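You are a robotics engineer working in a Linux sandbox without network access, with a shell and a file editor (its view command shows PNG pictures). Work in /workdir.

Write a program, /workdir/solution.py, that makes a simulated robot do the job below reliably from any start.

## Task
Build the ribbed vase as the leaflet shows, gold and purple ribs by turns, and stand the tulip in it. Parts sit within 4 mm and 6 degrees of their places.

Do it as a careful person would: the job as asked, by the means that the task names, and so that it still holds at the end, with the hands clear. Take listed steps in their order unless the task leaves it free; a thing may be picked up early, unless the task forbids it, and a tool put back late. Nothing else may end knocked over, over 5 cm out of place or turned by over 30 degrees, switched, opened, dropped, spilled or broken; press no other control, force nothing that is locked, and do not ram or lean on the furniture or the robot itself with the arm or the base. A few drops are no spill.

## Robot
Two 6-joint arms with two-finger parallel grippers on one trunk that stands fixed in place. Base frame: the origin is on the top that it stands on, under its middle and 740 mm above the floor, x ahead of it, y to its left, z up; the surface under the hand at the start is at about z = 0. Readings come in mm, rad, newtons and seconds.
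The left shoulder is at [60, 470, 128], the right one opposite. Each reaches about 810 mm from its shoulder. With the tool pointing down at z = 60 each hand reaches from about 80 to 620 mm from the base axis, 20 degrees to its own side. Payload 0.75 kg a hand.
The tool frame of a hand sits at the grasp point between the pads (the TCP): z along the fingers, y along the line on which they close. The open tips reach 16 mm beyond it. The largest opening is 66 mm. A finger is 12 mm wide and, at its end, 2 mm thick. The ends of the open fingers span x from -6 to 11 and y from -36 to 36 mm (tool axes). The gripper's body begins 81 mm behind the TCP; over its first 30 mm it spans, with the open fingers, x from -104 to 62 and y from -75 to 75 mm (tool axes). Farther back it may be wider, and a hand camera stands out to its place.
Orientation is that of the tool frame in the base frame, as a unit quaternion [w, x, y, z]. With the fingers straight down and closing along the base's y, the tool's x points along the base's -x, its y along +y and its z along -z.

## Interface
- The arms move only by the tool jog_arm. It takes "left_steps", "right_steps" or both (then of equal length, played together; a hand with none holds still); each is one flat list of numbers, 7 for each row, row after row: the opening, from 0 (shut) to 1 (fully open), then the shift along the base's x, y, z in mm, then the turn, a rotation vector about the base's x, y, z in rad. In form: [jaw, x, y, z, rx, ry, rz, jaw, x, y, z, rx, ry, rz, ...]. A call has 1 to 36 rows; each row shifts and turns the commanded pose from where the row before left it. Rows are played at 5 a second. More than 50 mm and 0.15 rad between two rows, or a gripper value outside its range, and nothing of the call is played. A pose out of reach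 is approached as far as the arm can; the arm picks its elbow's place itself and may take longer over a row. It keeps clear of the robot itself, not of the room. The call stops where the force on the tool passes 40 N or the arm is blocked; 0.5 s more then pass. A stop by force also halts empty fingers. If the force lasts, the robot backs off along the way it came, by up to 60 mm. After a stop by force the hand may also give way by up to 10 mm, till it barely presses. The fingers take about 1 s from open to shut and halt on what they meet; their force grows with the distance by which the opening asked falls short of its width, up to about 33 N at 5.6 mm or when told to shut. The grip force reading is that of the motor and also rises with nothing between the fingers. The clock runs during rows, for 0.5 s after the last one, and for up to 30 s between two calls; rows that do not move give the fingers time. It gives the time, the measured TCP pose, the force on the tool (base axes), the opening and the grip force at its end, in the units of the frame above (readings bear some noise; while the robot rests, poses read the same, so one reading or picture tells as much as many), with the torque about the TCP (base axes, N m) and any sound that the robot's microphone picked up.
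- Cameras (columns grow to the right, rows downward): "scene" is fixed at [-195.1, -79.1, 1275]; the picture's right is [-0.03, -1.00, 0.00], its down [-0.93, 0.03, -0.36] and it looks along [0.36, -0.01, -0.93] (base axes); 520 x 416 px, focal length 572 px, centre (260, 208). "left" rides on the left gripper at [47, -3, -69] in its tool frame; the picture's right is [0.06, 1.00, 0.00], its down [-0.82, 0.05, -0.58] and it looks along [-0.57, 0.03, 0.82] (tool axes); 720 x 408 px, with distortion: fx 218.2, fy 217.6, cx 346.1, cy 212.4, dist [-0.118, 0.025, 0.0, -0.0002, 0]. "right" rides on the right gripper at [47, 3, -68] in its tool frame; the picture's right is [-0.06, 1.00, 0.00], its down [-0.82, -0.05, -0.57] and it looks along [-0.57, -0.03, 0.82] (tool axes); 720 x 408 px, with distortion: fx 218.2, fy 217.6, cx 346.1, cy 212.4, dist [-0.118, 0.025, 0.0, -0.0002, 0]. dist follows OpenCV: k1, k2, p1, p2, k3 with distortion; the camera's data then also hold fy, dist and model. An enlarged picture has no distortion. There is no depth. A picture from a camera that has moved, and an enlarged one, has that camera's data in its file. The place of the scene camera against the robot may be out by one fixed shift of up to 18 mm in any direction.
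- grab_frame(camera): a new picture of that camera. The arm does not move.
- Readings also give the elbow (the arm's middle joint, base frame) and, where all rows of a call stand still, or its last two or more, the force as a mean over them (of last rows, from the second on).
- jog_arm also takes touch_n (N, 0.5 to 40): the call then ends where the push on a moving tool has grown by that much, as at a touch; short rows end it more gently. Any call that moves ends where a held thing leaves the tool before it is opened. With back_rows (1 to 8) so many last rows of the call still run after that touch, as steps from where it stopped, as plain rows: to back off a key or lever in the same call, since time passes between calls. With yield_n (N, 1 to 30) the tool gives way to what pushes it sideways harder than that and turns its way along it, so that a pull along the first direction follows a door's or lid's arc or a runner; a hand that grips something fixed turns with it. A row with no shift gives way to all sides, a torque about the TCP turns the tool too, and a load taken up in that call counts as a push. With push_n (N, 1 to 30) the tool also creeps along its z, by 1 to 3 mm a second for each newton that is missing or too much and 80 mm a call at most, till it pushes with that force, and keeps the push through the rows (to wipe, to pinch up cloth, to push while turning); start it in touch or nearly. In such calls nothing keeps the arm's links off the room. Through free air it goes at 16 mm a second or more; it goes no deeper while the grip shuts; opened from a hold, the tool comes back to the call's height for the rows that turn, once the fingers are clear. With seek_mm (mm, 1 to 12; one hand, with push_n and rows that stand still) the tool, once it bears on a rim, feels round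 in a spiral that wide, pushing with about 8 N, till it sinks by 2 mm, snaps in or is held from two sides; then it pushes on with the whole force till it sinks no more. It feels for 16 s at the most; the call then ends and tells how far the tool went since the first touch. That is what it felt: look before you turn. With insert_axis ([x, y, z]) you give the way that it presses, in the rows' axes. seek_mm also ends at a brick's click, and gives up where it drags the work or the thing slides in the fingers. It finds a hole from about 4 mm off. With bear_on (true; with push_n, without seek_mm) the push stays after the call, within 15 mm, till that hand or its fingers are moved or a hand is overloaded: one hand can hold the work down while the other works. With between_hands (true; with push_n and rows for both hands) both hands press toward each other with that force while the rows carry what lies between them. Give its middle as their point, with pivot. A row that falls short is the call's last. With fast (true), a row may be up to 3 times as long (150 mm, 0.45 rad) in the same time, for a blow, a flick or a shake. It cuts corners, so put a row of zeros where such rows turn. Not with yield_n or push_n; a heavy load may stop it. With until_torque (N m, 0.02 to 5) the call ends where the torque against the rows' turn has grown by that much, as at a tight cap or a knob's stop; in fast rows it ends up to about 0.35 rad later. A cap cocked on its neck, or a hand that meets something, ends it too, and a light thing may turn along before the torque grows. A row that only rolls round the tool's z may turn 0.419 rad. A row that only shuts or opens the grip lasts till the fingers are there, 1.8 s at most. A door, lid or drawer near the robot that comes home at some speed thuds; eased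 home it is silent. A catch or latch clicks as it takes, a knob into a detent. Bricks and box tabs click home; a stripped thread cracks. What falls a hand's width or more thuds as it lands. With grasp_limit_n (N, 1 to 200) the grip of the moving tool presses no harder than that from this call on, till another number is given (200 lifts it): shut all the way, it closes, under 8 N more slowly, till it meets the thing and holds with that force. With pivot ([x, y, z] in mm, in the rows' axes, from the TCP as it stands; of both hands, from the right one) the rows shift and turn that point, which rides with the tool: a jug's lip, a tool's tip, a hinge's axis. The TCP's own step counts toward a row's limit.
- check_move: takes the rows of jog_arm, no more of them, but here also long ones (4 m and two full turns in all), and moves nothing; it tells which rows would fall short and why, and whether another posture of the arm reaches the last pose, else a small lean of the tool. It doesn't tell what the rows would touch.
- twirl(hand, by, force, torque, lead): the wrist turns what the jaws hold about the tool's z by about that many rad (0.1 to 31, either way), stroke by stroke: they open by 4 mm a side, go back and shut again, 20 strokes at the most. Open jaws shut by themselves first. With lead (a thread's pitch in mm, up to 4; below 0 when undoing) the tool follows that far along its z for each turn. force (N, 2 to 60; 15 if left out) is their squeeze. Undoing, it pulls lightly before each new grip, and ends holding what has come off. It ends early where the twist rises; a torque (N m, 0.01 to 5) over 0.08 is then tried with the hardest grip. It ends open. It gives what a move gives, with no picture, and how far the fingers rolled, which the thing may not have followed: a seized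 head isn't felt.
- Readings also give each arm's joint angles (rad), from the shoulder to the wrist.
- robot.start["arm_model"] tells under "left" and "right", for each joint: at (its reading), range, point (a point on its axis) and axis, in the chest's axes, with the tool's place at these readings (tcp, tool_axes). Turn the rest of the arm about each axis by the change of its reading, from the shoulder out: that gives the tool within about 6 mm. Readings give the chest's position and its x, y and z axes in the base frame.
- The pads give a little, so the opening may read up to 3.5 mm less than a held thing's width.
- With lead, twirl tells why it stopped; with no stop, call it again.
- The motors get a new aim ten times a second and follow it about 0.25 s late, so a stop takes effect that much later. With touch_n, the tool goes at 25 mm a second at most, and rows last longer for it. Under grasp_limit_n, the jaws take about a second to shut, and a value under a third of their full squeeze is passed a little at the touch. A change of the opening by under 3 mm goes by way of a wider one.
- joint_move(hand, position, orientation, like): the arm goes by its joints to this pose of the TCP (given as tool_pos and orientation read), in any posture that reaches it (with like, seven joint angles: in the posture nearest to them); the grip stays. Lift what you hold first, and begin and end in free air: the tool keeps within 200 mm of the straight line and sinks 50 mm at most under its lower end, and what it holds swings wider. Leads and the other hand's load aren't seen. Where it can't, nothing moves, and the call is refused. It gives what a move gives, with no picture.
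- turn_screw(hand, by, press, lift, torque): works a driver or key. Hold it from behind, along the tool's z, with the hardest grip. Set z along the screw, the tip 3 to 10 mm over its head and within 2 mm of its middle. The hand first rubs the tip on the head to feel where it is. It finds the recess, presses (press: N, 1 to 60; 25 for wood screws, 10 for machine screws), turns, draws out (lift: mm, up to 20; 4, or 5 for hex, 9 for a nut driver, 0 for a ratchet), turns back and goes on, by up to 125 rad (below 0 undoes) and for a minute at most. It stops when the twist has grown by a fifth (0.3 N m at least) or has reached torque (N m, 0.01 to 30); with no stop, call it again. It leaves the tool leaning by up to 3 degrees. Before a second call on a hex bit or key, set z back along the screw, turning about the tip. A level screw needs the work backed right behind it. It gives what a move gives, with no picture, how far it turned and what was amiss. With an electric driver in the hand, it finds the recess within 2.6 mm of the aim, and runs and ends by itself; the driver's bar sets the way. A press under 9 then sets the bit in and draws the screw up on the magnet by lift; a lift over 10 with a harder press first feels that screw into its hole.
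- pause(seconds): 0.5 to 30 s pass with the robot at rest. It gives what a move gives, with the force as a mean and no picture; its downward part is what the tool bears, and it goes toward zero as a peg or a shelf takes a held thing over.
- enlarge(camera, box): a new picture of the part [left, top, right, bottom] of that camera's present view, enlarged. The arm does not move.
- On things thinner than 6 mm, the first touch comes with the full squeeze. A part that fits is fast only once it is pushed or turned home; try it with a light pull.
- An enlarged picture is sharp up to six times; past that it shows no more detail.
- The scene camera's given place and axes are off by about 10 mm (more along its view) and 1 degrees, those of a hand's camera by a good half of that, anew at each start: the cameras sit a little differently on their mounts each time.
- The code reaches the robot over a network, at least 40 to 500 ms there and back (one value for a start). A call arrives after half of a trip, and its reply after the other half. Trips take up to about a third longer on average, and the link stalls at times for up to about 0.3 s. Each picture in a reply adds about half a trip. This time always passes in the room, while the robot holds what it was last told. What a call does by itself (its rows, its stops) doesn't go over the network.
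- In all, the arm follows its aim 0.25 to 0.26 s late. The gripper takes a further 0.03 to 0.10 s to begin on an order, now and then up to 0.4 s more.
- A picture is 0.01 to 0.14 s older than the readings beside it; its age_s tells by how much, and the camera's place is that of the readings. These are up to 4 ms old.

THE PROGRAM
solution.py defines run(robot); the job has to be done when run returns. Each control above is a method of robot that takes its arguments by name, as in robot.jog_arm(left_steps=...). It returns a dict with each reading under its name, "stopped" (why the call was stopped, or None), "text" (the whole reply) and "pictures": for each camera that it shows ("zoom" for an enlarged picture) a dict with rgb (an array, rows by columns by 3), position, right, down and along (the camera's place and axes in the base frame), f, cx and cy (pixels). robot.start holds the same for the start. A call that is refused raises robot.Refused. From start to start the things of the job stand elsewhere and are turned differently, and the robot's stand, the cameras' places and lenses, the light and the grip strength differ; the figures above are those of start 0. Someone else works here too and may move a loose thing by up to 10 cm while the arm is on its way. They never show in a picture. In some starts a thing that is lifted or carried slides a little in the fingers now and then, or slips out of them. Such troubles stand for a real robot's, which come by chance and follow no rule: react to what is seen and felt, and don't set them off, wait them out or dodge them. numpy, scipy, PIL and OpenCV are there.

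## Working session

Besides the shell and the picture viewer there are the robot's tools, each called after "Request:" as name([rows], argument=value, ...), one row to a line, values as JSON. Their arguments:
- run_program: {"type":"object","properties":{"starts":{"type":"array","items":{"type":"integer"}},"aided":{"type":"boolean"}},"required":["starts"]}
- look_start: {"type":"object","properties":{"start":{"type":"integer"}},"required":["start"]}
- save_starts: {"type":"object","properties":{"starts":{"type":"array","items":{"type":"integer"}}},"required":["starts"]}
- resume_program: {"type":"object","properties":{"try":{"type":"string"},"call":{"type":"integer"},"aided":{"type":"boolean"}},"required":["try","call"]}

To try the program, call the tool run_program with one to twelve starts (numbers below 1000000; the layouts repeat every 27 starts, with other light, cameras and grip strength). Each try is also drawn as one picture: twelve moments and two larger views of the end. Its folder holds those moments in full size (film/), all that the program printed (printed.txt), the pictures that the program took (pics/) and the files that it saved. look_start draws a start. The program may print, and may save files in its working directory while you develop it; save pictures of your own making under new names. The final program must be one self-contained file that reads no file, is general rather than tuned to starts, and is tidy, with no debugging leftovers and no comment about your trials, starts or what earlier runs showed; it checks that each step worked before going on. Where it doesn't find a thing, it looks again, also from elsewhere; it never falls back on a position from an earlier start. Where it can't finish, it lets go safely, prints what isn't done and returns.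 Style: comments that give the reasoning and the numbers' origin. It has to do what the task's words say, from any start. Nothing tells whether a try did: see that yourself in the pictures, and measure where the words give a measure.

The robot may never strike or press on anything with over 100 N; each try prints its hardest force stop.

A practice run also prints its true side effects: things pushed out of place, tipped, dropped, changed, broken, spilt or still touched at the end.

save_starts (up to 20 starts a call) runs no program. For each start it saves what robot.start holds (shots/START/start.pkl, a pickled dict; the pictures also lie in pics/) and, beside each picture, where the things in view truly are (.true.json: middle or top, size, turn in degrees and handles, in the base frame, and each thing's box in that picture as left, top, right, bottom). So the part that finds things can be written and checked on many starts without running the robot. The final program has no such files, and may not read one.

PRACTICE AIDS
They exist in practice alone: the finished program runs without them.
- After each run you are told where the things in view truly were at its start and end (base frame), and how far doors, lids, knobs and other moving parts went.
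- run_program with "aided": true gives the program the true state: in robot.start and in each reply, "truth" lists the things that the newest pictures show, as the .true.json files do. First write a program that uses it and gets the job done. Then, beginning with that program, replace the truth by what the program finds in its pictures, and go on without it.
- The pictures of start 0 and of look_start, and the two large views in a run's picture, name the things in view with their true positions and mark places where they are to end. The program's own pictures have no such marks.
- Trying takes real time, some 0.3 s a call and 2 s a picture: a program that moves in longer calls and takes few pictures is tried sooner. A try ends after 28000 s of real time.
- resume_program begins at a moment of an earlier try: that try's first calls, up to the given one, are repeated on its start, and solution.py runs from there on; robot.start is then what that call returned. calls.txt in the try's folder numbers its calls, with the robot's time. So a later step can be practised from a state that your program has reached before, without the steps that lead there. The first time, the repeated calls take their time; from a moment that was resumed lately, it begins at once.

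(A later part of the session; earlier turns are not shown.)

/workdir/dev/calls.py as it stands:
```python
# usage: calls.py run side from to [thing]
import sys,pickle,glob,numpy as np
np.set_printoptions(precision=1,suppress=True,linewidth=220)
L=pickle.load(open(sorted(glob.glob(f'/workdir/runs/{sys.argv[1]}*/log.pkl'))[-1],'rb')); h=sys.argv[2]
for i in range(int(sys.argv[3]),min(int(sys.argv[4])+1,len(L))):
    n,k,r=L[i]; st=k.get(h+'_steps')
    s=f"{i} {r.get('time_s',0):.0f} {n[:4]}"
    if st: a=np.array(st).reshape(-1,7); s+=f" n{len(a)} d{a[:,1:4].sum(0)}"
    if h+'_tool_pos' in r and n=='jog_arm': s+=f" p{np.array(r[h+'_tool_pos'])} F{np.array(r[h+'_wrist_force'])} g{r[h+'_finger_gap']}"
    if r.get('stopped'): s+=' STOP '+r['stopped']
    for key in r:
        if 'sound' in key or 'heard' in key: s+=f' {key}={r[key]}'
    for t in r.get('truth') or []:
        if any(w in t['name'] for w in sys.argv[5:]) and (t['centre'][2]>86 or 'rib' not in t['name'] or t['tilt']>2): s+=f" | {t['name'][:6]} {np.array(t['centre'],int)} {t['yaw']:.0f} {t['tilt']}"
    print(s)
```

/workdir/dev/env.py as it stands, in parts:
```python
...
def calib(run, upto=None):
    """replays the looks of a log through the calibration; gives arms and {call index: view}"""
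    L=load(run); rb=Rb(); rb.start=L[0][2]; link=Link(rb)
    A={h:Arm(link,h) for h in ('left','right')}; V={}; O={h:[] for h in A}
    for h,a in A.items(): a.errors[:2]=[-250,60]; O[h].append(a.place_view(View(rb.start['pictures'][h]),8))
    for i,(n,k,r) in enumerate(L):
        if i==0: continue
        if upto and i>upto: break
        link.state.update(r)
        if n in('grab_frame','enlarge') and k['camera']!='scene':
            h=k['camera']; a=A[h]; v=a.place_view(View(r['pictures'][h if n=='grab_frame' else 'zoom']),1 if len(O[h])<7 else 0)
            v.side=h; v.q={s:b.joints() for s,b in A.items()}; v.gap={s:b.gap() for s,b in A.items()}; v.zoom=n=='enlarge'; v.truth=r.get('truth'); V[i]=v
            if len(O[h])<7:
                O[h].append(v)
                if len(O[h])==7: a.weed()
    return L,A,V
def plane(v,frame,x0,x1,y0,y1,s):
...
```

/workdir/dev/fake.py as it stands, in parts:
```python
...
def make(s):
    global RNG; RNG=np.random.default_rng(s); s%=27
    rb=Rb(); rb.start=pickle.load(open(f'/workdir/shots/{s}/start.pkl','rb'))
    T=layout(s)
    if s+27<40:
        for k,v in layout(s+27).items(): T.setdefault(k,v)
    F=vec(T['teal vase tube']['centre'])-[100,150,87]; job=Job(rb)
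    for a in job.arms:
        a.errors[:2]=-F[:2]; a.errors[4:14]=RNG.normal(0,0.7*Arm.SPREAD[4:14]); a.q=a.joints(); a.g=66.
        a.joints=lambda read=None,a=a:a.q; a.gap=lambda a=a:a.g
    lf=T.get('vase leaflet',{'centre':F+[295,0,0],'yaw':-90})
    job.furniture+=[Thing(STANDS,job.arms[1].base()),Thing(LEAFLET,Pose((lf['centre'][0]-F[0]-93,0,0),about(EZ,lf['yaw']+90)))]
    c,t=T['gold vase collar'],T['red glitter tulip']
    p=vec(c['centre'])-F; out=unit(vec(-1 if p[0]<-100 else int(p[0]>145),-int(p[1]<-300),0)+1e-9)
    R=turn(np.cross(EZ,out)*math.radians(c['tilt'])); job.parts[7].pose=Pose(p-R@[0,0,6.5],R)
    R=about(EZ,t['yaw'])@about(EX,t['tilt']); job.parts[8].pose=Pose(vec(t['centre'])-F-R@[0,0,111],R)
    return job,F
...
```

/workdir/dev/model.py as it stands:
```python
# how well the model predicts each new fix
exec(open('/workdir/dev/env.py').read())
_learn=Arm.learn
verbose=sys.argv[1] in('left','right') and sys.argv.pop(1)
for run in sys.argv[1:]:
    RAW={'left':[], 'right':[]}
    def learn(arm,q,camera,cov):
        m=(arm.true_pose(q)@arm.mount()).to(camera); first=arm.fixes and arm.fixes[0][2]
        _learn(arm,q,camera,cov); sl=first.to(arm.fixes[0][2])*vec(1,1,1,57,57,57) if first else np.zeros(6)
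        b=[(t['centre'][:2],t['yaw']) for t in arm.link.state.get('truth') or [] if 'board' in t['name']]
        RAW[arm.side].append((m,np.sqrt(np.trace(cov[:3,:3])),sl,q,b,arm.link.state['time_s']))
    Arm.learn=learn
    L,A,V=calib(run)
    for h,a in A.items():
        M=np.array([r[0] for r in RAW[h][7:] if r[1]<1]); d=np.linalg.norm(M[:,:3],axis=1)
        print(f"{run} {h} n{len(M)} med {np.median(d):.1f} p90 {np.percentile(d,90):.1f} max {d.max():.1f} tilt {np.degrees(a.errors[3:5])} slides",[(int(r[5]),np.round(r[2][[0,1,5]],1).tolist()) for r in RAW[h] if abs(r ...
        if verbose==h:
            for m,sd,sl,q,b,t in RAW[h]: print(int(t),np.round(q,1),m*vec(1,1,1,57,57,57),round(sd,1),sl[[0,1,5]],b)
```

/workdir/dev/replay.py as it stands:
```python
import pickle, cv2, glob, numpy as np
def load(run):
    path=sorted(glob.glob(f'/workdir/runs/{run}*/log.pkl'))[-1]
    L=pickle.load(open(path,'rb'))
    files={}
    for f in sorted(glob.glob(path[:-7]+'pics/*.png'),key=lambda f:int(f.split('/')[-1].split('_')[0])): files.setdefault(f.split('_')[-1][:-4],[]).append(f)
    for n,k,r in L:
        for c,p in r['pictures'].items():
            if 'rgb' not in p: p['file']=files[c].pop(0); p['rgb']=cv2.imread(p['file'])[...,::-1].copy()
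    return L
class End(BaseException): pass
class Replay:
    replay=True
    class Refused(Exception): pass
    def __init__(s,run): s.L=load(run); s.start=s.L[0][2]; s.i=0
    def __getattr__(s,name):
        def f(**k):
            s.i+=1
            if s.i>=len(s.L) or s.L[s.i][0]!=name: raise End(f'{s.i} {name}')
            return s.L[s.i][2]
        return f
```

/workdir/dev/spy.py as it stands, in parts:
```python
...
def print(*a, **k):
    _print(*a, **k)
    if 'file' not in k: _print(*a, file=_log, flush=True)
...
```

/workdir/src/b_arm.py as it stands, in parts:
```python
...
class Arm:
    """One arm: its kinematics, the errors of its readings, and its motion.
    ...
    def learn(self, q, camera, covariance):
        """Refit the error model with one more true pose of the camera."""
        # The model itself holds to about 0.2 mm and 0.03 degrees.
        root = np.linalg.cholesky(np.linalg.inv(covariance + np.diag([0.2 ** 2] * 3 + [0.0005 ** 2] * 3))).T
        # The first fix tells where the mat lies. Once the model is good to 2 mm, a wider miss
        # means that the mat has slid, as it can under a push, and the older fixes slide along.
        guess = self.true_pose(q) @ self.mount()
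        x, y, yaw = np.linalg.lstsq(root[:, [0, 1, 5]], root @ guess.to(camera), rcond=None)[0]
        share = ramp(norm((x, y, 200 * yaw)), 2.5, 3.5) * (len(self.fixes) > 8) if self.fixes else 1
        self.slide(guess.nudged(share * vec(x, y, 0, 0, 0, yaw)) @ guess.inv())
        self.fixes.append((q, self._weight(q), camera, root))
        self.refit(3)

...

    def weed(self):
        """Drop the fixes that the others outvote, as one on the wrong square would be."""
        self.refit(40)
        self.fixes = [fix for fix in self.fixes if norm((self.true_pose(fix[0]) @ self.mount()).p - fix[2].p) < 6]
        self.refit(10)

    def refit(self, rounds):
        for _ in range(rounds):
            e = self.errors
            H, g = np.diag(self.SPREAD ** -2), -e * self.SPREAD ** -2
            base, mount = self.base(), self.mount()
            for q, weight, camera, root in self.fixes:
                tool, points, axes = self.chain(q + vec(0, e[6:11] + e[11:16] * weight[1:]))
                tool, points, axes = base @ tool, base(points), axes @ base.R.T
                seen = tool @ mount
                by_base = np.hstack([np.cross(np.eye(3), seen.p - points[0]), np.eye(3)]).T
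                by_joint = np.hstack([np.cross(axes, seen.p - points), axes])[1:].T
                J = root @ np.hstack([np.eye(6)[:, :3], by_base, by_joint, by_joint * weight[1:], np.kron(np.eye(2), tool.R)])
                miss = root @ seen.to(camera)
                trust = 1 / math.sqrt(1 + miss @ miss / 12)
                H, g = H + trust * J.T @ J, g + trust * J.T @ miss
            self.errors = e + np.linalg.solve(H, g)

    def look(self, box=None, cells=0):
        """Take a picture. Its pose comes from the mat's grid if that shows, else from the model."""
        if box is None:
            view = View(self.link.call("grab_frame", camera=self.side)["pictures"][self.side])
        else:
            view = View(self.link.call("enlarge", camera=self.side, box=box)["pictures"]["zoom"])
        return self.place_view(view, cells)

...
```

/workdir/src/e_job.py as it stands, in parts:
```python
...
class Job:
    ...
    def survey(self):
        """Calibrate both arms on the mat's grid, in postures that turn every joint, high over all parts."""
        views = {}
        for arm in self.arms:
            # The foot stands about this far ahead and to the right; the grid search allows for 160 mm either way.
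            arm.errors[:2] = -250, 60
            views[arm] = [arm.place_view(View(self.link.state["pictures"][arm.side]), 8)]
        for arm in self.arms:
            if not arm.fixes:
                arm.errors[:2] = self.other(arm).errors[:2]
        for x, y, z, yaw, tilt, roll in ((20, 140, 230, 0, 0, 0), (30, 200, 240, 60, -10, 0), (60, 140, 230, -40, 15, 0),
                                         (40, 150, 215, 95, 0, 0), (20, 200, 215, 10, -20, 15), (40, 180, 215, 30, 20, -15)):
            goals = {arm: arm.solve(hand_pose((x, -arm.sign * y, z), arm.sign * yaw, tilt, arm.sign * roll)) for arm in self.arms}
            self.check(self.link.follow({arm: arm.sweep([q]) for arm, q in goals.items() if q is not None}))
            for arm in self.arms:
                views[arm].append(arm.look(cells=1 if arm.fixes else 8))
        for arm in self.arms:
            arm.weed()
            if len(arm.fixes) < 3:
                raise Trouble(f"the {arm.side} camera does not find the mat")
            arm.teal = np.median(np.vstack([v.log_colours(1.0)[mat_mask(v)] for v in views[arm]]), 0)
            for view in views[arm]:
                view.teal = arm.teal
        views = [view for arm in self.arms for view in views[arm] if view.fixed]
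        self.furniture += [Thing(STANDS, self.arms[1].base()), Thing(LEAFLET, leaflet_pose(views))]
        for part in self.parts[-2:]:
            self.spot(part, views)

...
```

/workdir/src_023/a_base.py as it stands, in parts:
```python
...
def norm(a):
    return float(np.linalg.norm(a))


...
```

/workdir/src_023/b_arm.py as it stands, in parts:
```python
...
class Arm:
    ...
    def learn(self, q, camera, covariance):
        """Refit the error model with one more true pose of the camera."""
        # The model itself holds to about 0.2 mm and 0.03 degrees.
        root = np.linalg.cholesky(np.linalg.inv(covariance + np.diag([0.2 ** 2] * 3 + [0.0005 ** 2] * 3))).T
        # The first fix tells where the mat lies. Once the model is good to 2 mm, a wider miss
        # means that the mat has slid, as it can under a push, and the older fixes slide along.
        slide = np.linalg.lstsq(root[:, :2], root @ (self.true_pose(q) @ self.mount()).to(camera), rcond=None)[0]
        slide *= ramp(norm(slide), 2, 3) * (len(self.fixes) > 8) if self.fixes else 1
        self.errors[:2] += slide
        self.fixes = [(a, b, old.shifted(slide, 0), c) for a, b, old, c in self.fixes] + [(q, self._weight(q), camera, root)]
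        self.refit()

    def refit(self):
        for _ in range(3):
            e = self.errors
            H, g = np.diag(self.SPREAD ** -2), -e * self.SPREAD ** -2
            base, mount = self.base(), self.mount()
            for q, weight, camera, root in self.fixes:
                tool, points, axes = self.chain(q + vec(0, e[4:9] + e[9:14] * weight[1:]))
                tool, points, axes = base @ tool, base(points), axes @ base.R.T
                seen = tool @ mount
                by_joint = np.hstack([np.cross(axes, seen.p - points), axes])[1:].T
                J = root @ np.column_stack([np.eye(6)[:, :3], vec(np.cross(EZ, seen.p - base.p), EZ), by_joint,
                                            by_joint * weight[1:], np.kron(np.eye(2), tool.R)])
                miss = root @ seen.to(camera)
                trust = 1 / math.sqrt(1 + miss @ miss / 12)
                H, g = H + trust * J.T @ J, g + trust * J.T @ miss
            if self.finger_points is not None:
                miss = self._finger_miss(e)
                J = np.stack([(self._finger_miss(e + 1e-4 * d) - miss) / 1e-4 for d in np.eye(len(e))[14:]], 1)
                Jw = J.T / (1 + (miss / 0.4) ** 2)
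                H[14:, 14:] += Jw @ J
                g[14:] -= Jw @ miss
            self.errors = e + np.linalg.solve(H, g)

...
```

```bash
cd /workdir && grep -h "survey fixes" runs/*/spy.txt | sed 's/.*fixes \(\[[0-9, ]*\]\).*/\1/' | sort | uniq -c; cat > /tmp/t1.py <<'E'
exec(open('/workdir/dev/env.py').read())
class Rp:
    class Refused(Exception): pass
    def __init__(s,L): s.L,s.i,s.start=L,0,L[0][2]
    def __getattr__(s,name):
        def f(**k): s.i+=1; return s.L[s.i][2]
        return f
_lc=locate_camera; _mt=misplaced_teal; last=[]
def misplaced_teal(*a):
    w=_mt(*a); last.append(np.sort(w)[:2]); return w
def locate_camera(view,guess,cells):
    last.clear(); r=_lc(view,guess,cells); r0=r or _lc(view,guess,0)
    out.append(f"{'ok' if r else 'AMB' if r0 else 'NONE'}"+(f"({1000*last[0][0]:.0f},{1000*last[0][1]:.0f}|{norm((r0[0].p-guess.p)[:2]):.0f})" if last else '')); return r
for run in sys.argv[1:]:
    out=[]; j=Job(Rp(load(run))); j.survey(); print(run,'L',*out[::2],'\n      R',*out[1::2],flush=True)
E
export OMP_NUM_THREADS=1; (python3 /tmp/t1.py 020_start3 020_start1 021_start41 021_start43 021_start52 021_start56 021_start59 > /tmp/o1.txt 2>&1 & python3 /tmp/t1.py 021_start62 023_start100 023_start101 023_start102 023_start103 023_start104 023_start105 > /tmp/o2.txt 2>&1; wait); cat /tmp/o1.txt /tmp/o2.txt | cut -c1-250
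```

```text
      1 [5, 5]
      2 [5, 6]
      1 [6, 4]
      4 [6, 5]
      6 [6, 6]
      4 [7, 6]
020_start3 L ok(0,26|67) ok(13,57|1) ok(10,33|4) AMB(37,40|3) ok(17,28|1) ok(13,36|1) ok(13,47|2) 
      R AMB(0,0|10) ok(28,64|10) ok(11,31|8) AMB(1,3|1) AMB(6,13|5) ok(0,18|3) ok(0,39|2)
020_start1 L ok(1,27|72) ok(13,52|8) ok(9,34|7) AMB(31,32|2) ok(18,28|2) ok(10,31|1) ok(16,50|1) 
      R ok(3,54|64) ok(5,50|5) ok(13,40|6) AMB(1,5|2) ok(11,20|1) ok(0,24|0) ok(0,57|1)
021_start41 L ok(3,32|45) ok(12,48|4) ok(10,31|3) ok(8,30|1) ok(16,26|2) ok(14,36|1) ok(14,47|1) 
      R ok(3,59|48) ok(4,48|9) ok(6,32|7) AMB(1,5|1) ok(4,13|1) ok(0,28|2) ok(1,37|1)
021_start43 L ok(0,27|69) ok(15,56|3) ok(9,34|9) AMB(32,33|4) ok(15,28|2) ok(12,32|1) ok(19,53|1) 
      R ok(19,55|50) ok(30,65|0) ok(10,34|6) AMB(0,2|1) AMB(9,15|1) ok(0,22|1) ok(0,41|2)
021_start52 L ok(3,43|28) ok(14,56|1) ok(10,30|7) AMB(26,26|2) AMB(22,28|0) ok(15,34|2) ok(20,59|1) 
      R ok(36,45|37) ok(24,62|5) ok(11,33|2) AMB(0,4|2) ok(10,19|1) ok(0,19|0) ok(7,53|2)
021_start56 L ok(0,21|34) ok(14,54|5) ok(10,32|3) AMB(34,35|2) ok(20,32|2) ok(11,35|0) ok(18,55|1) 
      R ok(39,55|41) ok(23,65|2) ok(12,35|5) AMB(1,3|2) ok(7,17|1) ok(0,23|0) ok(3,44|1)
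021_start59 L ok(0,22|38) ok(13,51|6) ok(4,22|5) AMB(31,31|3) ok(8,18|0) ok(9,27|1) ok(15,58|1) 
      R ok(19,53|45) ok(10,43|0) ok(9,34|9) AMB(1,4|2) AMB(9,16|1) ok(0,23|0) ok(10,46|1)
021_start62 L ok(5,32|27) ok(15,52|3) ok(10,31|6) AMB(31,31|3) ok(17,25|1) ok(13,33|1) ok(19,53|2) 
      R ok(44,55|38) ok(35,73|2) ok(11,33|4) AMB(1,4|3) AMB(6,14|1) ok(0,21|2) ok(0,49|1)
023_start100 L ok(2,37|49) ok(13,56|2) ok(10,32|11) AMB(29,30|2) AMB(13,20|0) ok(14,38|1) ok(16,52|1) 
      R ok(18,70|43) ok(0,44|6) ok(11,30|4) AMB(0,3|1) AMB(10,18|1) ok(0,17|0) ok(16,62|2)
023_start101 L ok(0,24|50) ok(14,54|4) ok(10,31|7) ok(10,31|1) ok(13,23|2) ok(10,34|1) ok(15,56|1) 
      R ok(12,61|52) ok(35,78|1) ok(12,37|0) AMB(1,4|1) ok(10,20|1) ok(0,23|1) ok(0,48|2)
023_start102 L ok(3,36|51) ok(13,55|5) ok(8,31|11) AMB(29,29|3) AMB(13,20|1) ok(12,34|0) ok(16,54|1) 
      R ok(7,44|50) ok(27,63|2) ok(11,35|7) AMB(0,4|1) ok(6,14|1) ok(0,22|1) ok(0,39|2)
023_start103 L ok(1,43|42) ok(12,54|5) ok(12,32|5) ok(12,33|1) ok(19,30|3) ok(12,36|1) ok(20,58|1) 
      R ok(9,55|44) ok(12,53|1) ok(10,28|7) AMB(0,2|2) ok(10,20|2) ok(0,21|1) ok(5,53|2)
023_start104 L ok(0,32|34) ok(15,61|2) ok(7,31|4) AMB(30,31|2) ok(16,27|0) ok(9,30|1) ok(19,56|2) 
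      R ok(0,50|45) ok(0,45|5) ok(12,31|9) AMB(0,4|4) ok(9,21|1) ok(0,25|0) ok(28,83|2)
023_start105 L ok(0,23|28) ok(14,53|5) ok(9,32|8) AMB(28,30|2) ok(12,23|1) ok(13,38|1) ok(15,53|1) 
      R ok(8,58|34) ok(34,73|2) ok(12,37|2) AMB(1,3|3) AMB(10,17|2) ok(0,21|2) ok(0,46|1)
```

```bash
cd /workdir && python3 - <<'E'
def rep(a,b,n=1):
    global s
    assert s.count(a)==n,(a,s.count(a)); s=s.replace(a,b)
def between(a,b,new):
    global s
    i=s.index(a); j=s.index(b,i); s=s[:i]+new+s[j:]
p='src/b_arm.py'; s=open(p).read()
between("    def weed(self):","    def refit(","")
rep("self.refit(3)","self.refit()"); rep("def refit(self, rounds):\n        for _ in range(rounds):","def refit(self):\n        for _ in range(3):")
open(p,'w').write(s)
p='src/e_job.py'; s=open(p).read()
rep("            arm.weed()\n","")
rep('''                views[arm].append(arm.look(cells=1 if arm.fixes else 8))
''','''                # Three fixes make the model good to 5 mm, a quarter of a square.
                views[arm].append(arm.look(cells=8 if not arm.fixes else 1 if len(arm.fixes) < 3 else 0))
''')
open(p,'w').write(s)
p='dev/env.py'; s=open(p).read()
rep("                if len(O[h])==7: a.weed()\n","")
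rep("1 if len(O[h])<7 else 0)","8 if not a.fixes else 1 if len(a.fixes)<3 else 0)")
open(p,'w').write(s)
p='dev/fake.py'; s=open(p).read()
rep("a.errors[4:14]=RNG.normal(0,0.7*Arm.SPREAD[4:14])","a.errors[6:16]=RNG.normal(0,0.7*Arm.SPREAD[6:16]); a.errors[3:5]=RNG.normal(0,0.005,2)")
open(p,'w').write(s)
E
python3 dev/model.py 020_start3 | cut -c1-250
python3 dev/mkdrop.py "100:0,2,1.0;5,3,0.5" "102:4,3,0.4" "106:1,3,0.6;6,3,0.3" "107:3,3,0.5" && dev/build.sh dev/spy.py dev/drop.py
```

```text
020_start3 left n67 med 1.0 p90 2.0 max 3.3 tilt [-0.1 -0.1] slides [(631, [-0.4, 2.0, -0.0])]
020_start3 right n55 med 0.9 p90 1.5 max 3.2 tilt [0.1 0.4] slides [(660, [-1.6, 2.6, -0.0])]
1900 solution.py
```

Request:
run_program(starts=[100,102,105,106,107], aided=true)

```text
start 100: the program ran to its end; ended at 1461 s after 584 calls; force stops 1, the hardest at 40 N; side effects: none; picture: runs/024_start100/film.png
truly, at the start (base frame, mm): gold vase rib middle [230.0, 35.0, 84.0], turned -180.0 degrees; purple vase rib middle [230.0, -235.0, 84.0], turned -180.0 degrees; gold vase rib middle [240.0, 90.0, 84.0], turned 0.0 degrees; purple vase rib middle [240.0, -290.0, 84.0], turned 0.0 degrees; gold vase rib middle [230.0, 145.0, 84.0], turned -180.0 degrees; purple vase rib middle [230.0, -345.0, 84.0], turned -180.0 degrees; teal vase tube middle [365.0, 50.0, 87.0], turned -90.0 degrees; gold vase collar middle [140.0, -247.0, 13.0], turned -118.0 degrees; red glitter tulip middle [373.0, -139.0, 18.0], turned -53.0 degrees; marble vase foot middle [265.0, -100.0, 19.0], turned -90.0 degrees; teal project board middle [290.0, -100.0, 22.0], turned -90.0 degrees; vase leaflet middle [560.0, -100.0, 133.0], turned -90.0 degrees
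truly, at the end (base frame, mm): gold vase rib middle [276.0, -304.0, 54.0], turned -16.0 degrees; purple vase rib middle [271.0, -283.0, 84.0], turned -174.0 degrees; gold vase rib middle [250.0, 41.0, 84.0], turned 6.0 degrees; purple vase rib middle [286.0, -337.0, 84.0], turned 6.0 degrees; gold vase rib middle [234.0, 94.0, 84.0], turned -175.0 degrees; purple vase rib middle [281.0, -393.0, 84.0], turned -174.0 degrees; teal vase tube middle [378.0, 13.0, 87.0], turned -84.0 degrees; gold vase collar middle [155.0, -290.0, 7.0], turned -173.0 degrees; red glitter tulip middle [403.0, -172.0, 18.0], turned -40.0 degrees; marble vase foot middle [293.0, -146.0, 19.0], turned -85.0 degrees; teal project board middle [318.0, -143.0, 22.0], turned -84.0 degrees
a move was cut short: stopped in row 11 (right hand): the force on the tool passed its limit at 40 N (the readings are from after the stop); the commanded pose is now the measured one
the gold rib 1 cannot be made out in the fingers
the gold rib 1 cannot be made out in the fingers
the gold rib 1 cannot be made out in the fingers
the gold rib 1 cannot be made out in the fingers
the gold rib 1 cannot be made out in the fingers
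the gold rib 1 cannot be made out in the fingers
the gold rib 1 cannot be made out in the fingers
the gold rib 1 cannot be made out in the fingers
the gold rib 1 cannot be made out in the fingers
the gold rib 1 cannot be made out in the fingers
the gold rib 1 cannot be made out in the fingers
the gold rib 1 cannot be made out in the fingers
the gold rib 1 cannot be made out in the fingers
the gold rib 1 cannot be made out in the fingers
the gold rib 1 cannot be made out in the fingers
not done: the gold rib 1 is not in its place

start 102: the program ran to its end; ended at 1612 s after 604 calls; force stops 0; side effects: none; picture: runs/024_start102/film.png
truly, at the start (base frame, mm): gold vase rib middle [180.0, 35.0, 84.0], turned -180.0 degrees; purple vase rib middle [180.0, -235.0, 84.0], turned -180.0 degrees; gold vase rib middle [190.0, 90.0, 84.0], turned 0.0 degrees; purple vase rib middle [190.0, -290.0, 84.0], turned 0.0 degrees; gold vase rib middle [180.0, 145.0, 84.0], turned -180.0 degrees; purple vase rib middle [180.0, -345.0, 84.0], turned -180.0 degrees; teal vase tube middle [315.0, 50.0, 87.0], turned -90.0 degrees; gold vase collar middle [253.0, -226.0, 15.0], turned 176.0 degrees; red glitter tulip middle [370.0, -173.0, 19.0], turned -176.0 degrees; vase leaflet middle [510.0, -100.0, 133.0], turned -90.0 degrees; marble vase foot middle [215.0, -100.0, 19.0], turned -90.0 degrees; teal project board middle [240.0, -100.0, 22.0], turned -90.0 degrees
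truly, at the end (base frame, mm): gold vase rib middle [216.0, -140.0, 88.0], turned -90.0 degrees; purple vase rib middle [216.0, -58.0, 88.0], turned 90.0 degrees; gold vase rib middle [251.0, -78.0, 88.0], turned 30.0 degrees; purple vase rib middle [252.0, -119.0, 88.0], turned -30.0 degrees; gold vase rib middle [180.0, -79.0, 88.0], turned 150.0 degrees; purple vase rib middle [181.0, -120.0, 88.0], turned -150.0 degrees; teal vase tube middle [216.0, -99.0, 93.0], turned 149.0 degrees; gold vase collar middle [217.0, -99.0, 149.0], turned 100.0 degrees; red glitter tulip middle [213.0, -99.0, 129.0], turned 28.0 degrees; marble vase foot middle [216.0, -99.0, 19.0], turned -90.0 degrees; teal project board middle [240.0, -100.0, 22.0], turned -90.0 degrees
the purple rib 2 slipped out of the fingers

start 105: the program ran to its end; ended at 1394 s after 508 calls; force stops 0; side effects: none; picture: runs/024_start105/film.png
truly, at the start (base frame, mm): gold vase rib middle [180.0, 85.0, 84.0], turned -180.0 degrees; purple vase rib middle [180.0, -185.0, 84.0], turned -180.0 degrees; gold vase rib middle [190.0, 140.0, 84.0], turned 0.0 degrees; purple vase rib middle [190.0, -240.0, 84.0], turned 0.0 degrees; gold vase rib middle [180.0, 195.0, 84.0], turned -180.0 degrees; purple vase rib middle [180.0, -295.0, 84.0], turned -180.0 degrees; teal vase tube middle [315.0, 100.0, 87.0], turned -90.0 degrees; gold vase collar middle [277.0, -381.0, 12.0], turned -98.0 degrees; red glitter tulip middle [342.0, -100.0, 15.0], turned 38.0 degrees; marble vase foot middle [215.0, -50.0, 19.0], turned -90.0 degrees; teal project board middle [240.0, -50.0, 22.0], turned -90.0 degrees; vase leaflet middle [510.0, -50.0, 133.0], turned -90.0 degrees
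truly, at the end (base frame, mm): gold vase rib middle [216.0, -91.0, 88.0], turned -90.0 degrees; purple vase rib middle [216.0, -9.0, 88.0], turned 90.0 degrees; gold vase rib middle [251.0, -30.0, 88.0], turned 30.0 degrees; purple vase rib middle [251.0, -71.0, 88.0], turned -30.0 degrees; gold vase rib middle [180.0, -30.0, 88.0], turned 150.0 degrees; purple vase rib middle [180.0, -71.0, 88.0], turned -149.0 degrees; teal vase tube middle [216.0, -50.0, 93.0], turned 45.0 degrees; gold vase collar middle [216.0, -50.0, 149.0], turned 128.0 degrees; red glitter tulip middle [215.0, -48.0, 129.0], turned -127.0 degrees

start 106: the program ran to its end; ended at 594 s after 215 calls; force stops 0; side effects: none; picture: runs/024_start106/film.png
truly, at the start (base frame, mm): gold vase rib middle [180.0, 85.0, 84.0], turned -180.0 degrees; purple vase rib middle [180.0, -185.0, 84.0], turned -180.0 degrees; gold vase rib middle [190.0, 140.0, 84.0], turned 0.0 degrees; purple vase rib middle [190.0, -240.0, 84.0], turned 0.0 degrees; gold vase rib middle [180.0, 195.0, 84.0], turned -180.0 degrees; purple vase rib middle [180.0, -295.0, 84.0], turned -180.0 degrees; teal vase tube middle [315.0, 100.0, 87.0], turned -90.0 degrees; gold vase collar middle [272.0, -256.0, 15.0], turned 16.0 degrees; red glitter tulip middle [397.0, -154.0, 11.0], turned 179.0 degrees; vase leaflet middle [514.0, -49.0, 133.0], turned -91.0 degrees; teal project board middle [240.0, -50.0, 22.0], turned -90.0 degrees; marble vase foot middle [215.0, -50.0, 19.0], turned -90.0 degrees
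truly, at the end (base frame, mm): gold vase rib middle [216.0, -92.0, 88.0], turned -90.0 degrees; purple vase rib middle [180.0, -185.0, 84.0], turned -180.0 degrees; gold vase rib middle [280.0, 18.0, 16.0], turned 44.0 degrees; purple vase rib middle [190.0, -240.0, 84.0], turned 0.0 degrees; gold vase rib middle [180.0, 195.0, 84.0], turned -180.0 degrees; purple vase rib middle [180.0, -295.0, 84.0], turned -180.0 degrees; teal vase tube middle [315.0, 100.0, 87.0], turned -90.0 degrees; gold vase collar middle [272.0, -256.0, 15.0], turned 16.0 degrees; red glitter tulip middle [397.0, -154.0, 11.0], turned 179.0 degrees
the gold rib 2 slipped out of the fingers
no grasp brings the gold rib 2 to its place
no grasp brings the gold rib 2 to its place
no grasp brings the gold rib 2 to its place
no grasp brings the gold rib 2 to its place
no grasp brings the gold rib 2 to its place
no grasp brings the gold rib 2 to its place
no grasp brings the gold rib 2 to its place
no grasp brings the gold rib 2 to its place
no grasp brings the gold rib 2 to its place
no grasp brings the gold rib 2 to its place
no grasp brings the gold rib 2 to its place
no grasp brings the gold rib 2 to its place
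no grasp brings the gold rib 2 to its place
no grasp brings the gold rib 2 to its place
no grasp brings the gold rib 2 to its place
not done: the gold rib 2 is not in its place

start 107: the program ran to its end; ended at 2046 s after 698 calls; force stops 0; side effects: none; picture: runs/024_start107/film.png
truly, at the start (base frame, mm): gold vase rib middle [230.0, 35.0, 84.0], turned -180.0 degrees; purple vase rib middle [230.0, -235.0, 84.0], turned -180.0 degrees; gold vase rib middle [240.0, 90.0, 84.0], turned 0.0 degrees; purple vase rib middle [240.0, -290.0, 84.0], turned 0.0 degrees; gold vase rib middle [230.0, 145.0, 84.0], turned -180.0 degrees; purple vase rib middle [230.0, -345.0, 84.0], turned -180.0 degrees; teal vase tube middle [365.0, 50.0, 87.0], turned -90.0 degrees; gold vase collar middle [435.0, -402.0, 12.0], turned 49.0 degrees; red glitter tulip middle [378.0, -185.0, 18.0], turned -49.0 degrees; marble vase foot middle [265.0, -100.0, 19.0], turned -90.0 degrees; teal project board middle [290.0, -100.0, 22.0], turned -90.0 degrees; vase leaflet middle [560.0, -100.0, 133.0], turned -90.0 degrees
truly, at the end (base frame, mm): gold vase rib middle [266.0, -139.0, 88.0], turned -90.0 degrees; purple vase rib middle [265.0, -57.0, 88.0], turned 90.0 degrees; gold vase rib middle [301.0, -77.0, 88.0], turned 30.0 degrees; purple vase rib middle [301.0, -119.0, 88.0], turned -30.0 degrees; gold vase rib middle [230.0, -77.0, 88.0], turned 151.0 degrees; purple vase rib middle [230.0, -118.0, 88.0], turned -150.0 degrees; teal vase tube middle [265.0, -98.0, 93.0], turned -90.0 degrees; gold vase collar middle [266.0, -97.0, 149.0], turned -147.0 degrees; red glitter tulip middle [263.0, -96.0, 129.0], turned -108.0 degrees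; marble vase foot middle [265.0, -98.0, 19.0], turned -90.0 degrees; teal project board middle [290.0, -99.0, 22.0], turned -90.0 degrees
the purple rib 1 slipped out of the fingers
the fingers missed the tulip
the fingers missed the tulip
the fingers missed the tulip
```

```bash
cd /workdir && grep -A30 "== tulip" runs/024_start107/spy.txt | cut -c1-220; grep -A16 "== purple rib 1" runs/024_start107/spy.txt | cut -c1-220; echo; grep -A8 "== gold rib 2" runs/024_start106/spy.txt | cut -c1-220; head -12 runs/024_start100/spy.txt | cut -c1-220;  python3 dev/calls.py 024_start100 right 26 48 "gold vase r" board | cut -c1-230
```

```text
== tulip from call 510
[1408 #516] measure tulip True est [112.5 -86.9  19.6] err [-0.5 -0.9  1.6] tilt 86/85 yaw -50/-49 [0.92]
[1408 #516] choose tulip right>air score -4 at [10.5  0.  90. ] z [-1.  0. -0.] drop 0
[1458 #524] take gap 6.7 [1.0] slip [ 0.   1.2 -0.3  0.1 -0.  -0. ]
[1487 #534] measure_grip est [-35.4 101.5 279.4] err [-0.4  1.5  2.4] tilt 90/90 yaw -91/-90 tip moved [-2.9  0.   2.3] turned [-0.9  0.2  0.6] [0.85]
the fingers missed the tulip
[1560 #561] measure_grip est [-34.6  99.6 320.8] err [0.4 0.6 1.8] tilt 90/89 yaw -90/-90 tip moved [-0.7  0.8  1.5] turned [ 0.8  0.8 -0.8] [0.97, 0.74]
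[1568 #563] take_stock base [array([-271.4,   99.8,    2.2]), array([-273.7,   97.6,   -1.7])]
[1568 #563] choose tulip right>air score -7 at [10.5  0.  90. ] z [-1.  0. -0.] drop 0
[1624 #572] measure_grip est [-35.5 104.1 278.3] err [-0.5  1.1  2.3] tilt 90/90 yaw -91/-90 tip moved [ 0.4 -0.3 -0.7] turned [-0.7 -0.3  0.7] [0.84]
the fingers missed the tulip
[1690 #596] measure_grip est [-37.2 103.  323. ] err [-2.2  2.   3. ] tilt 85/85 yaw -90/-88 tip moved [ 3.1  1.1 12. ] turned [-1.2  7.2 -0.1] [0.94, 0.93]
[1697 #598] take_stock base [array([-271.5,  100.1,    2.1]), array([-273.7,   97.6,   -1.4])]
[1697 #598] choose tulip right>air score -11 at [10.5  0.  90. ] z [-1.  0. -0.] drop 0
[1750 #607] measure_grip est [-35.  104.7 276.5] err [-1.   1.7  2.5] tilt 90/90 yaw -85/-84 tip moved [-1.6 -0.5 -0.5] turned [ 0.3 -0.1  0. ] [0.86]
the fingers missed the tulip
[1819 #633] measure_grip est [-35.9 104.7 320.4] err [-0.9  2.7  2.4] tilt 90/91 yaw -85/-85 tip moved [ 0.3  0.4 -0.4] turned [-1.  -0.7  0.4] [0.91, 0.9]
[1826 #635] take_stock base [array([-271.4,  100.1,    1.9]), array([-273.7,   97.6,   -1.2])]
[1826 #635] choose tulip right>air score -14 at [10.5  0.  90. ] z [-1.  0. -0.] drop 0
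[1884 #644] measure_grip est [-34.6 102.7 274.3] err [0.4 1.7 1.3] tilt 90/91 yaw -85/-85 tip moved [-1.  -0.7  0. ] turned [ 0.8 -0.  -0.5] [0.85]
[1929 #659] take gap 4.9 [0.96] slip [-0.3 -0.  -0.4  0.   0.1 -0. ]
[1929 #659] choose tulip left>tulip score -6 at [  5.   0. 164.] z [-1.  0. -0.] drop 15
[1951 #667] measure_grip est [ -3.5   2.8 294.7] err [-0.5  0.8  1.7] tilt 0/0 yaw -121/-109 tip moved [ 1.1 -0.1 -1.2] turned [ 0.6 -0.5 -0.2] [0.96]
[2001 #685] lower True est [  0.8   2.  144.4] err [-0.2  1.   1.4] tilt 0/0 yaw -120/-107 calls 17
[2037 #697] measure tulip True est [ -3.2   2.1 130. ] err [-1.2 -0.9  1. ] tilt 4/4 yaw -1/-108 [0.82] off [0.2 0.8 3.7]
== purple rib 1 from call 185
[509 #185] choose purple rib 1 right>air score -9 at [-14.   0. 102.] z [ 0.6  0.  -0.8] drop 0
[546 #195] take gap 5.9 [1.0] slip [-0.1  0.   0.1  0.   0.   0. ]
DROPPED purple rib 1 at [-44.4 -68.4 266.6] call 200
the purple rib 1 slipped out of the fingers
[577 #204] take_stock base [array([-271.2,   99.1,    2.4]), array([-273.3,   98.4,   -0.3])]
[615 #219] measure purple rib 1 True est [-150.2  -55.2   10.2] err [-1.2 -1.2  2.2] tilt 92/93 yaw 32/32 [0.84, 0.85, 0.86, 0.96]
[615 #219] choose purple rib 1 right>air score -6 at [  5. -12.  48.] z [-0.  1. -0.] drop 0
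[651 #229] take gap 54.3 [1.0] slip [ 0.  -0.3 -0.3  0.1  0.   0. ]
[677 #241] measure_grip est [-51.1  99.5 276.4] err [-0.1 -1.5  1.4] tilt 53/53 yaw 24/25 tip moved [1.5 1.3 0.7] turned [-3.3  0.3 -0.2] [0.86]
[713 #255] take gap 5.4 [0.89] slip [ 1.1  0.  -0.   0.  -0.2 -0. ]
[713 #255] choose purple rib 1 left>90 score -5 at [ 0.  0. 80.] z [-0.5  0.  -0.9] drop 0
[751 #269] measure_foot [0.3 0.8] 0.5 [0.86, 0.8] true [([266.0, -99.0], -90.0), ([290.0, -100.0], -90.0)]
[751 #269] measure_grip est [  1.8  62.4 122.8] err [-0.2  0.4 -0.2] tilt 0/0 yaw 90/91 tip moved [ 1.9  0.5 -0.6] turned [ 0.1 -0.2  0. ] [1.0]
[800 #287] lower True est [ 0.3 42.2 88.2] err [0.3 0.2 0.2] tilt 0/0 yaw 91/91 calls 17
[824 #297] measure purple rib 1 True est [-0.6 42.4 88.8] err [-0.6  0.4  0.8] tilt 0/0 yaw 90/90 [0.9] off [0.2 0.6 0.4]
== purple rib 2 from call 297

== gold rib 2 from call 102
[297 #102] choose gold rib 2 left>30 score -2 at [ 0.  0. 60.] z [-0.5  0.  -0.9] drop 0
[332 #113] take gap 6.1 [0.84] slip [ 0.   0.  -1.4 -0.   0.   0. ]
DROPPED gold rib 2 at [ 11.6 126.2 211.8] call 118
the gold rib 2 slipped out of the fingers
[358 #121] take_stock base [array([-225.5,   49. ,    5.1]), array([-211.8,   47.9,    0.3])]
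[385 #130] measure gold rib 2 True est [66.4 67.8 16.8] err [ 1.4 -0.2  0.8] tilt 90/90 yaw 44/44 [0.94, 0.94, 0.75, 0.86]
no grasp brings the gold rib 2 to its place
[400 #136] measure gold rib 2 True est [66.4 67.8 17.1] err [ 1.4 -0.2  1.1] tilt 90/90 yaw 44/44 [0.88]
[40 #18] survey fixes [7, 7] leaflet [204.   0.   0.] none | est [108.1 -40.6  17. ] err [ 0.1 -1.6 -1. ] tilt 92/85 yaw -52/-53[0.73, 0.45, 0.48, 0.43]
== gold rib 1 from call 18
[40 #18] choose gold rib 1 right>270 score -2 at [ 0.  0. 70.] z [-0.3  0.  -1. ] drop 0
[78 #28] take gap 5.8 [0.99] slip [-0.5 -0.   1.  -0.   0.2  0. ]
DROPPED gold rib 1 at [-34.9 136.  111.7] call 32
a move was cut short: stopped in row 11 (right hand): the force on the tool passed its limit at 40 N (the readings are from after the stop); the commanded pose is now the measured one
[117 #44] measure_grip est [-15.4  99.1 163. ] err [0.6 1.1 2. ] tilt 1/1 yaw -159/-158 tip moved [ 0.2  1.9 27. ] turned [-0.1 -3.6 -0.1] [0.89]
[121 #46] take_stock base [array([-256. ,  100.6,   -1.6]), array([-269.9,   99.8,    1.5])]
[121 #46] choose gold rib 1 right>270 score -9 at [ 0.  0. 70.] z [-0.3  0.  -1. ] drop 0
[146 #58] measure_foot [0. 0.] 0.0 [0.06, 0.08] true [([293.0, -146.0], -84.0), ([318.0, -143.0], -84.0)]
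[172 #70] measure_foot [0. 0.] 0.0 [0.48, 0.48, 0.04, 0.09] true [([293.0, -146.0], -84.0), ([318.0, -143.0], -84.0)]
[197 #82] measure_foot [0. 0.] 0.0 [0.05, 0.07, 0.07, 0.08] true [([293.0, -146.0], -84.0), ([318.0, -143.0], -84.0)]
26 75 jog_ n6 d[ 1.1  0.5 -4.1] p[236.2  32.5  95.4] F[-1.5 -4.4 -0.4] g26.0 | teal p [ 290 -100   22] -90 0
27 77 jog_ n5 d[-0.   0.1 -1. ] p[236.6  32.4  94.2] F[ -2.7 -10.4  -2.3] g26.0 | teal p [ 290 -100   22] -90 0
28 78 jog_ n2 d[0. 0. 0.] p[236.6  32.5  94.2] F[-0.6 -2.1  0.7] g5.8 | teal p [ 290 -100   22] -90 0
29 81 jog_ n10 d[ 0.2 -0.2 16.6] p[236.6  33.2 105.2] F[ 3.3 10.7  3.9] g5.8 | gold v [230  36  95] 180 1 | teal p [ 290 -100   22] -90 0
30 84 jog_ n9 d[-0.1 -0.2 16. ] p[237.   33.6 121.7] F[2.4 8.8 2.6] g5.8 | gold v [230  37 112] -180 1 | teal p [ 290 -100   22] -90 0
31 86 jog_ n2 d[0. 0. 0.] p[237.   33.7 121.8] F[-2.5 -6.2 -2.4] g15.5 | teal p [ 290 -100   22] -90 0
32 87 jog_ n2 d[0. 0. 0.] p[237.   33.8 121.9] F[-1.4 -6.1  0.9] g5.7 | teal p [ 290 -100   22] -90 0
33 89 jog_ n5 d[0. 0. 0.] p[236.9  33.4 121.8] F[1.2 6.7 0.7] g5.4 | teal p [ 290 -100   22] -90 0
34 92 jog_ n34 d[  29.6 -187.9    1. ] p[257.2 -25.5 124.4] F[ -6.2 -16.4  -1.2] g9.6 STOP stopped in row 11 (right hand): the force on the tool passed its limit at 40 N (the readings are from after the stop); the commanded pose i
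35 96 jog_ n12 d[-0.6 15.5 38.2] p[256.2  -4.2 152.3] F[ 2.6 10.   0.5] g5.6 | gold v [248  -5 114] -158 2 | teal p [ 318 -143   22] -84 0
36 98 paus | gold v [248  -5 114] -159 2 | teal p [ 318 -143   22] -84 0
37 101 jog_ n10 d[ 1.2  1.6 40.3] p[257.2  -1.6 198.5] F[ 0.5  1.9 -0.3] g5.6 | gold v [249  -2 160] -158 2 | teal p [ 318 -143   22] -84 0
38 0 grab | gold v [249  -2 160] -158 2 | teal p [ 318 -143   22] -84 0
39 108 jog_ p[257.4  -1.5 199. ] F[ 0.9  1.8 -0.2] g5.6 | gold v [249  -2 161] -158 1 | teal p [ 318 -143   22] -84 0
40 0 grab | gold v [249  -2 161] -158 1 | teal p [ 318 -143   22] -84 0
41 0 enla | gold v [249  -2 161] -158 1 | teal p [ 318 -143   22] -84 0
42 117 jog_ p[257.5  -1.4 199.6] F[0.6 0.8 0.7] g5.6 | gold v [249  -2 161] -158 1 | teal p [ 318 -143   22] -84 0
43 0 grab | gold v [249  -2 161] -158 1 | teal p [ 318 -143   22] -84 0
44 0 enla | gold v [249  -2 161] -158 1 | teal p [ 318 -143   22] -84 0
45 121 jog_ p[257.5  -1.4 199.8] F[0.3 0.9 0.4] g5.6 | gold v [249  -2 161] -158 1 | teal p [ 318 -143   22] -84 0
46 0 grab | gold v [249  -2 161] -158 1 | teal p [ 318 -143   22] -84 0
47 128 jog_ n25 d[  11.  -150.4  -41. ] p[ 268.8 -154.1  162.4] F[ 2.8  3.2 -1.1] g5.6 | gold v [ 268 -159  123] -90 1 | teal p [ 318 -143   22] -84 0
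48 0 grab | gold v [ 268 -159  123] -90 1 | teal p [ 318 -143   22] -84 0
```

```bash
cd /workdir && python3 dev/calls.py 024_start107 left 534 548 tulip | cut -c1-200;  python3 dev/calls.py 024_start107 left 578 583 tulip | cut -c1-200; python3 dev/calls.py 024_start107 left 650 660 tulip | cut -c1-200; grep -h -B3 "take gap" runs/*/spy.txt | awk '/choose/{k=$4} /take gap/{print k,$5}' | sort | awk '{a[$1]=a[$1]" "$2} END{for(k in a) print k,a[k]}' | cut -c1-700
```

```text
534 0 enla | red gl [230   1 277] -90 90
535 1498 jog_ n24 d[ 41.8 -30.2 -21.5] p[179.   37.3 310.2] F[ 1.7 -2.1  1.2] g25.8 | red gl [230   1 278] -90 90
536 0 grab | red gl [230   1 278] -90 90
537 0 enla | red gl [230   1 278] -90 90
538 1502 jog_ n8 d[-2.  -7.8 -7.4] p[177.4  29.5 304.6] F[-0.4  0.2 -1.7] g25.8 | red gl [230   1 278] -90 90
539 1504 jog_ n8 d[  0.3 -16.3 -16.5] p[178.   13.3 285.9] F[ 2.1 -2.8  2.1] g25.8 | red gl [230   1 278] -90 90
540 1506 jog_ n7 d[-0.1 -6.2 -5.8] p[175.8   7.2 282. ] F[-1.8  2.  -3.4] g25.8 | red gl [230   1 278] -90 90
541 1508 jog_ n7 d[ 0.9 -3.5 -4.2] p[178.1   4.1 277.1] F[ 0.8 -1.8  1.7] g25.8 | red gl [230   1 278] -90 90
542 1510 jog_ n2 d[0. 0. 0.] p[177.7   3.9 277.3] F[ 1.3 -2.2  0.9] g4.1 | red gl [230   1 278] -90 90
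543 1512 jog_ n2 d[0. 0. 0.] p[177.6   4.  277.3] F[-2.2  1.5 -2.3] g26.1 | red gl [230   1 278] -90 90
544 1514 jog_ n9 d[-0.7 14.3 14.1] p[177.6  17.4 290.2] F[ 1.7 -4.2  2.3] g26.1 | red gl [230   1 278] -90 90
545 1517 jog_ n9 d[-0.9 18.1 17.7] p[176.5  35.8 308.3] F[ 2.6 -3.4  1.5] g26.1 | red gl [230   1 278] -90 90
546 1519 jog_ p[176.4  35.8 308.4] F[ 2.4 -2.7  1.6] g26.1 | red gl [229   0 292] -90 90
547 1522 jog_ p[176.4  35.6 308.7] F[ 2.  -1.2  1.9] g26.1 | red gl [228  -2 306] -90 90
548 1524 jog_ p[176.3  35.6 308.7] F[ 1.7 -2.4  2.1] g26.1 | red gl [227  -3 321] -90 90
578 1647 jog_ n8 d[  0.8 -16.5 -16.2] p[175.9  15.6 285.9] F[-1.2 -0.6 -1.4] g26.0 | red gl [230   3 278] -90 90
579 1649 jog_ n7 d[ 0.5 -6.3 -5.8] p[176.7   9.9 280.2] F[-0.5  0.6 -0.9] g26.0 | red gl [230   3 278] -90 90
580 1651 jog_ n6 d[ 0.1 -3.7 -3.4] p[177.8   6.5 277.9] F[ 3.  -2.8  1.7] g26.0 | red gl [230   3 278] -90 90
581 1653 jog_ n5 d[-0.5 -0.2 -0.5] p[176.    6.6 277. ] F[-0.8  2.2 -1. ] g26.0 | red gl [230   3 278] -90 90
582 1655 jog_ n5 d[ 0.3 -0.2 -0.1] p[176.4   6.1 277.7] F[-0.8 -0.2 -2.1] g26.0 | red gl [230   3 278] -90 90
583 1657 jog_ n2 d[0. 0. 0.] p[176.1   6.4 277.7] F[-0.9  0.9  0.7] g4.3 | red gl [230   3 278] -90 90
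650 1906 jog_ n8 d[  1.9 -16.4 -16.2] p[175.6  11.7 284.9] F[-2.4  3.6 -3.2] g26.1 | red gl [230   2 274] -85 91
651 1909 jog_ n7 d[ 1.  -6.1 -6.4] p[176.4   6.5 278.3] F[-1.5  2.8 -2.7] g26.1 | red gl [230   2 274] -85 91
652 1911 jog_ n6 d[ 0.7 -3.7 -3.6] p[176.5   2.9 274.6] F[-1.6  2.8 -3.4] g26.1 | red gl [230   2 274] -85 91
653 1912 jog_ n5 d[ 0.4 -0.1 -0.1] p[177.7   2.6 274.9] F[ 0.2 -2.4  1.8] g26.1 | red gl [230   2 274] -85 91
654 1914 jog_ n2 d[0. 0. 0.] p[177.7   2.6 274.9] F[-0.2 -1.2  0.8] g5.3 | red gl [230   2 274] -85 91
655 1916 jog_ p[177.6   2.7 274.9] F[ 0.3  0.5 -0.1] g5.2 | red gl [230   3 274] -85 90
656 1918 jog_ p[177.6   2.7 274.9] F[ 0.9  0.9 -0.4] g5.2 | red gl [230   3 274] -84 90
657 1921 jog_ p[177.5   2.8 274.9] F[ 1.   0.1 -0.1] g4.9 | red gl [230   3 274] -84 91
658 1924 jog_ p[177.5   2.8 274.9] F[-0.3  0.7 -0.3] g4.9 | red gl [230   3 274] -84 91
659 1929 jog_ p[177.4   2.9 274.9] F[-0.2  1.4 -0.6] g4.9 | red gl [230   3 274] -84 91
660 1938 jog_ n30 d[ 89.5 -90.2  82.7] p[267.8 -91.5 352.3] F[ 2.5 -3.9  2. ] g4.9 | red gl [261 -98 293] -110 0
gold  5.2 5.4 5.4 5.4 5.4 5.5 5.5 5.5 5.5 5.5 5.5 5.5 5.5 5.5 5.5 5.5 5.6 5.6 5.6 5.6 5.6 5.6 5.6 5.6 5.6 5.6 5.6 5.6 5.6 5.6 5.6 5.7 5.7 5.7 5.7 5.7 5.7 5.7 5.7 5.7 5.7 5.7 5.7 5.7 5.7 5.7 5.7 5.7 5.7 5.7 5.7 5.7 5.8 5.8 5.8 5.8 5.8 5.8 5.8 5.8 5.8 5.8 5.8 5.8 5.8 5.8 5.8 5.8 5.8 5.9 5.9 5.9 5.9 5.9 6.0 6.0 6.1 6.1 6.1 6.1
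purple  5.2 5.3 5.4 5.4 5.4 5.4 5.4 5.5 5.5 5.5 5.5 5.5 5.5 5.5 5.5 5.5 5.6 5.6 5.6 5.6 5.6 5.6 5.6 5.6 5.6 5.7 5.7 5.7 5.7 5.7 5.7 5.7 5.7 5.7 5.8 5.8 5.8 5.8 5.8 5.8 5.8 5.8 5.8 5.8 5.8 5.8 5.9 5.9 5.9 5.9 5.9 5.9 5.9 5.9 5.9 5.9 5.9 54.0 54.2 54.3 6.0 6.0 6.1 6.1 6.1 6.1 6.3
tube  20.5 20.6 20.8 21.2 22.1 22.2 22.2 22.2 22.2 22.6 22.6 22.8 22.8 22.8 22.9 22.9 23.0
tulip  4.9 6.3 6.4 6.5 6.6 6.6 6.7 6.7 6.8 6.8 6.8 6.8 6.8 6.9 7.0 7.0 7.1
collar  56.0 56.3 56.3 56.3 56.4 56.5 56.6 56.9 57.4 57.5 57.7 57.8 57.8 57.9 57.9 58.0
```

```bash
cd /workdir && rm -f /tmp/a.png; cat > /tmp/t1.py <<'E'
exec(open('/workdir/dev/env.py').read())
L=load('024_start100'); M=load('024_start106')
ims=[cv2.resize(list(l[n][2]['pictures'].values())[0]['rgb'][...,::-1],(900,510)) for l,n in ((L,46),(L,43),(M,127),(M,130))]
cv2.imwrite('/tmp/a.png',np.vstack([np.hstack(ims[:2]),np.hstack(ims[2:])]))
E
python3 /tmp/t1.py
```

```text
(no output)
```

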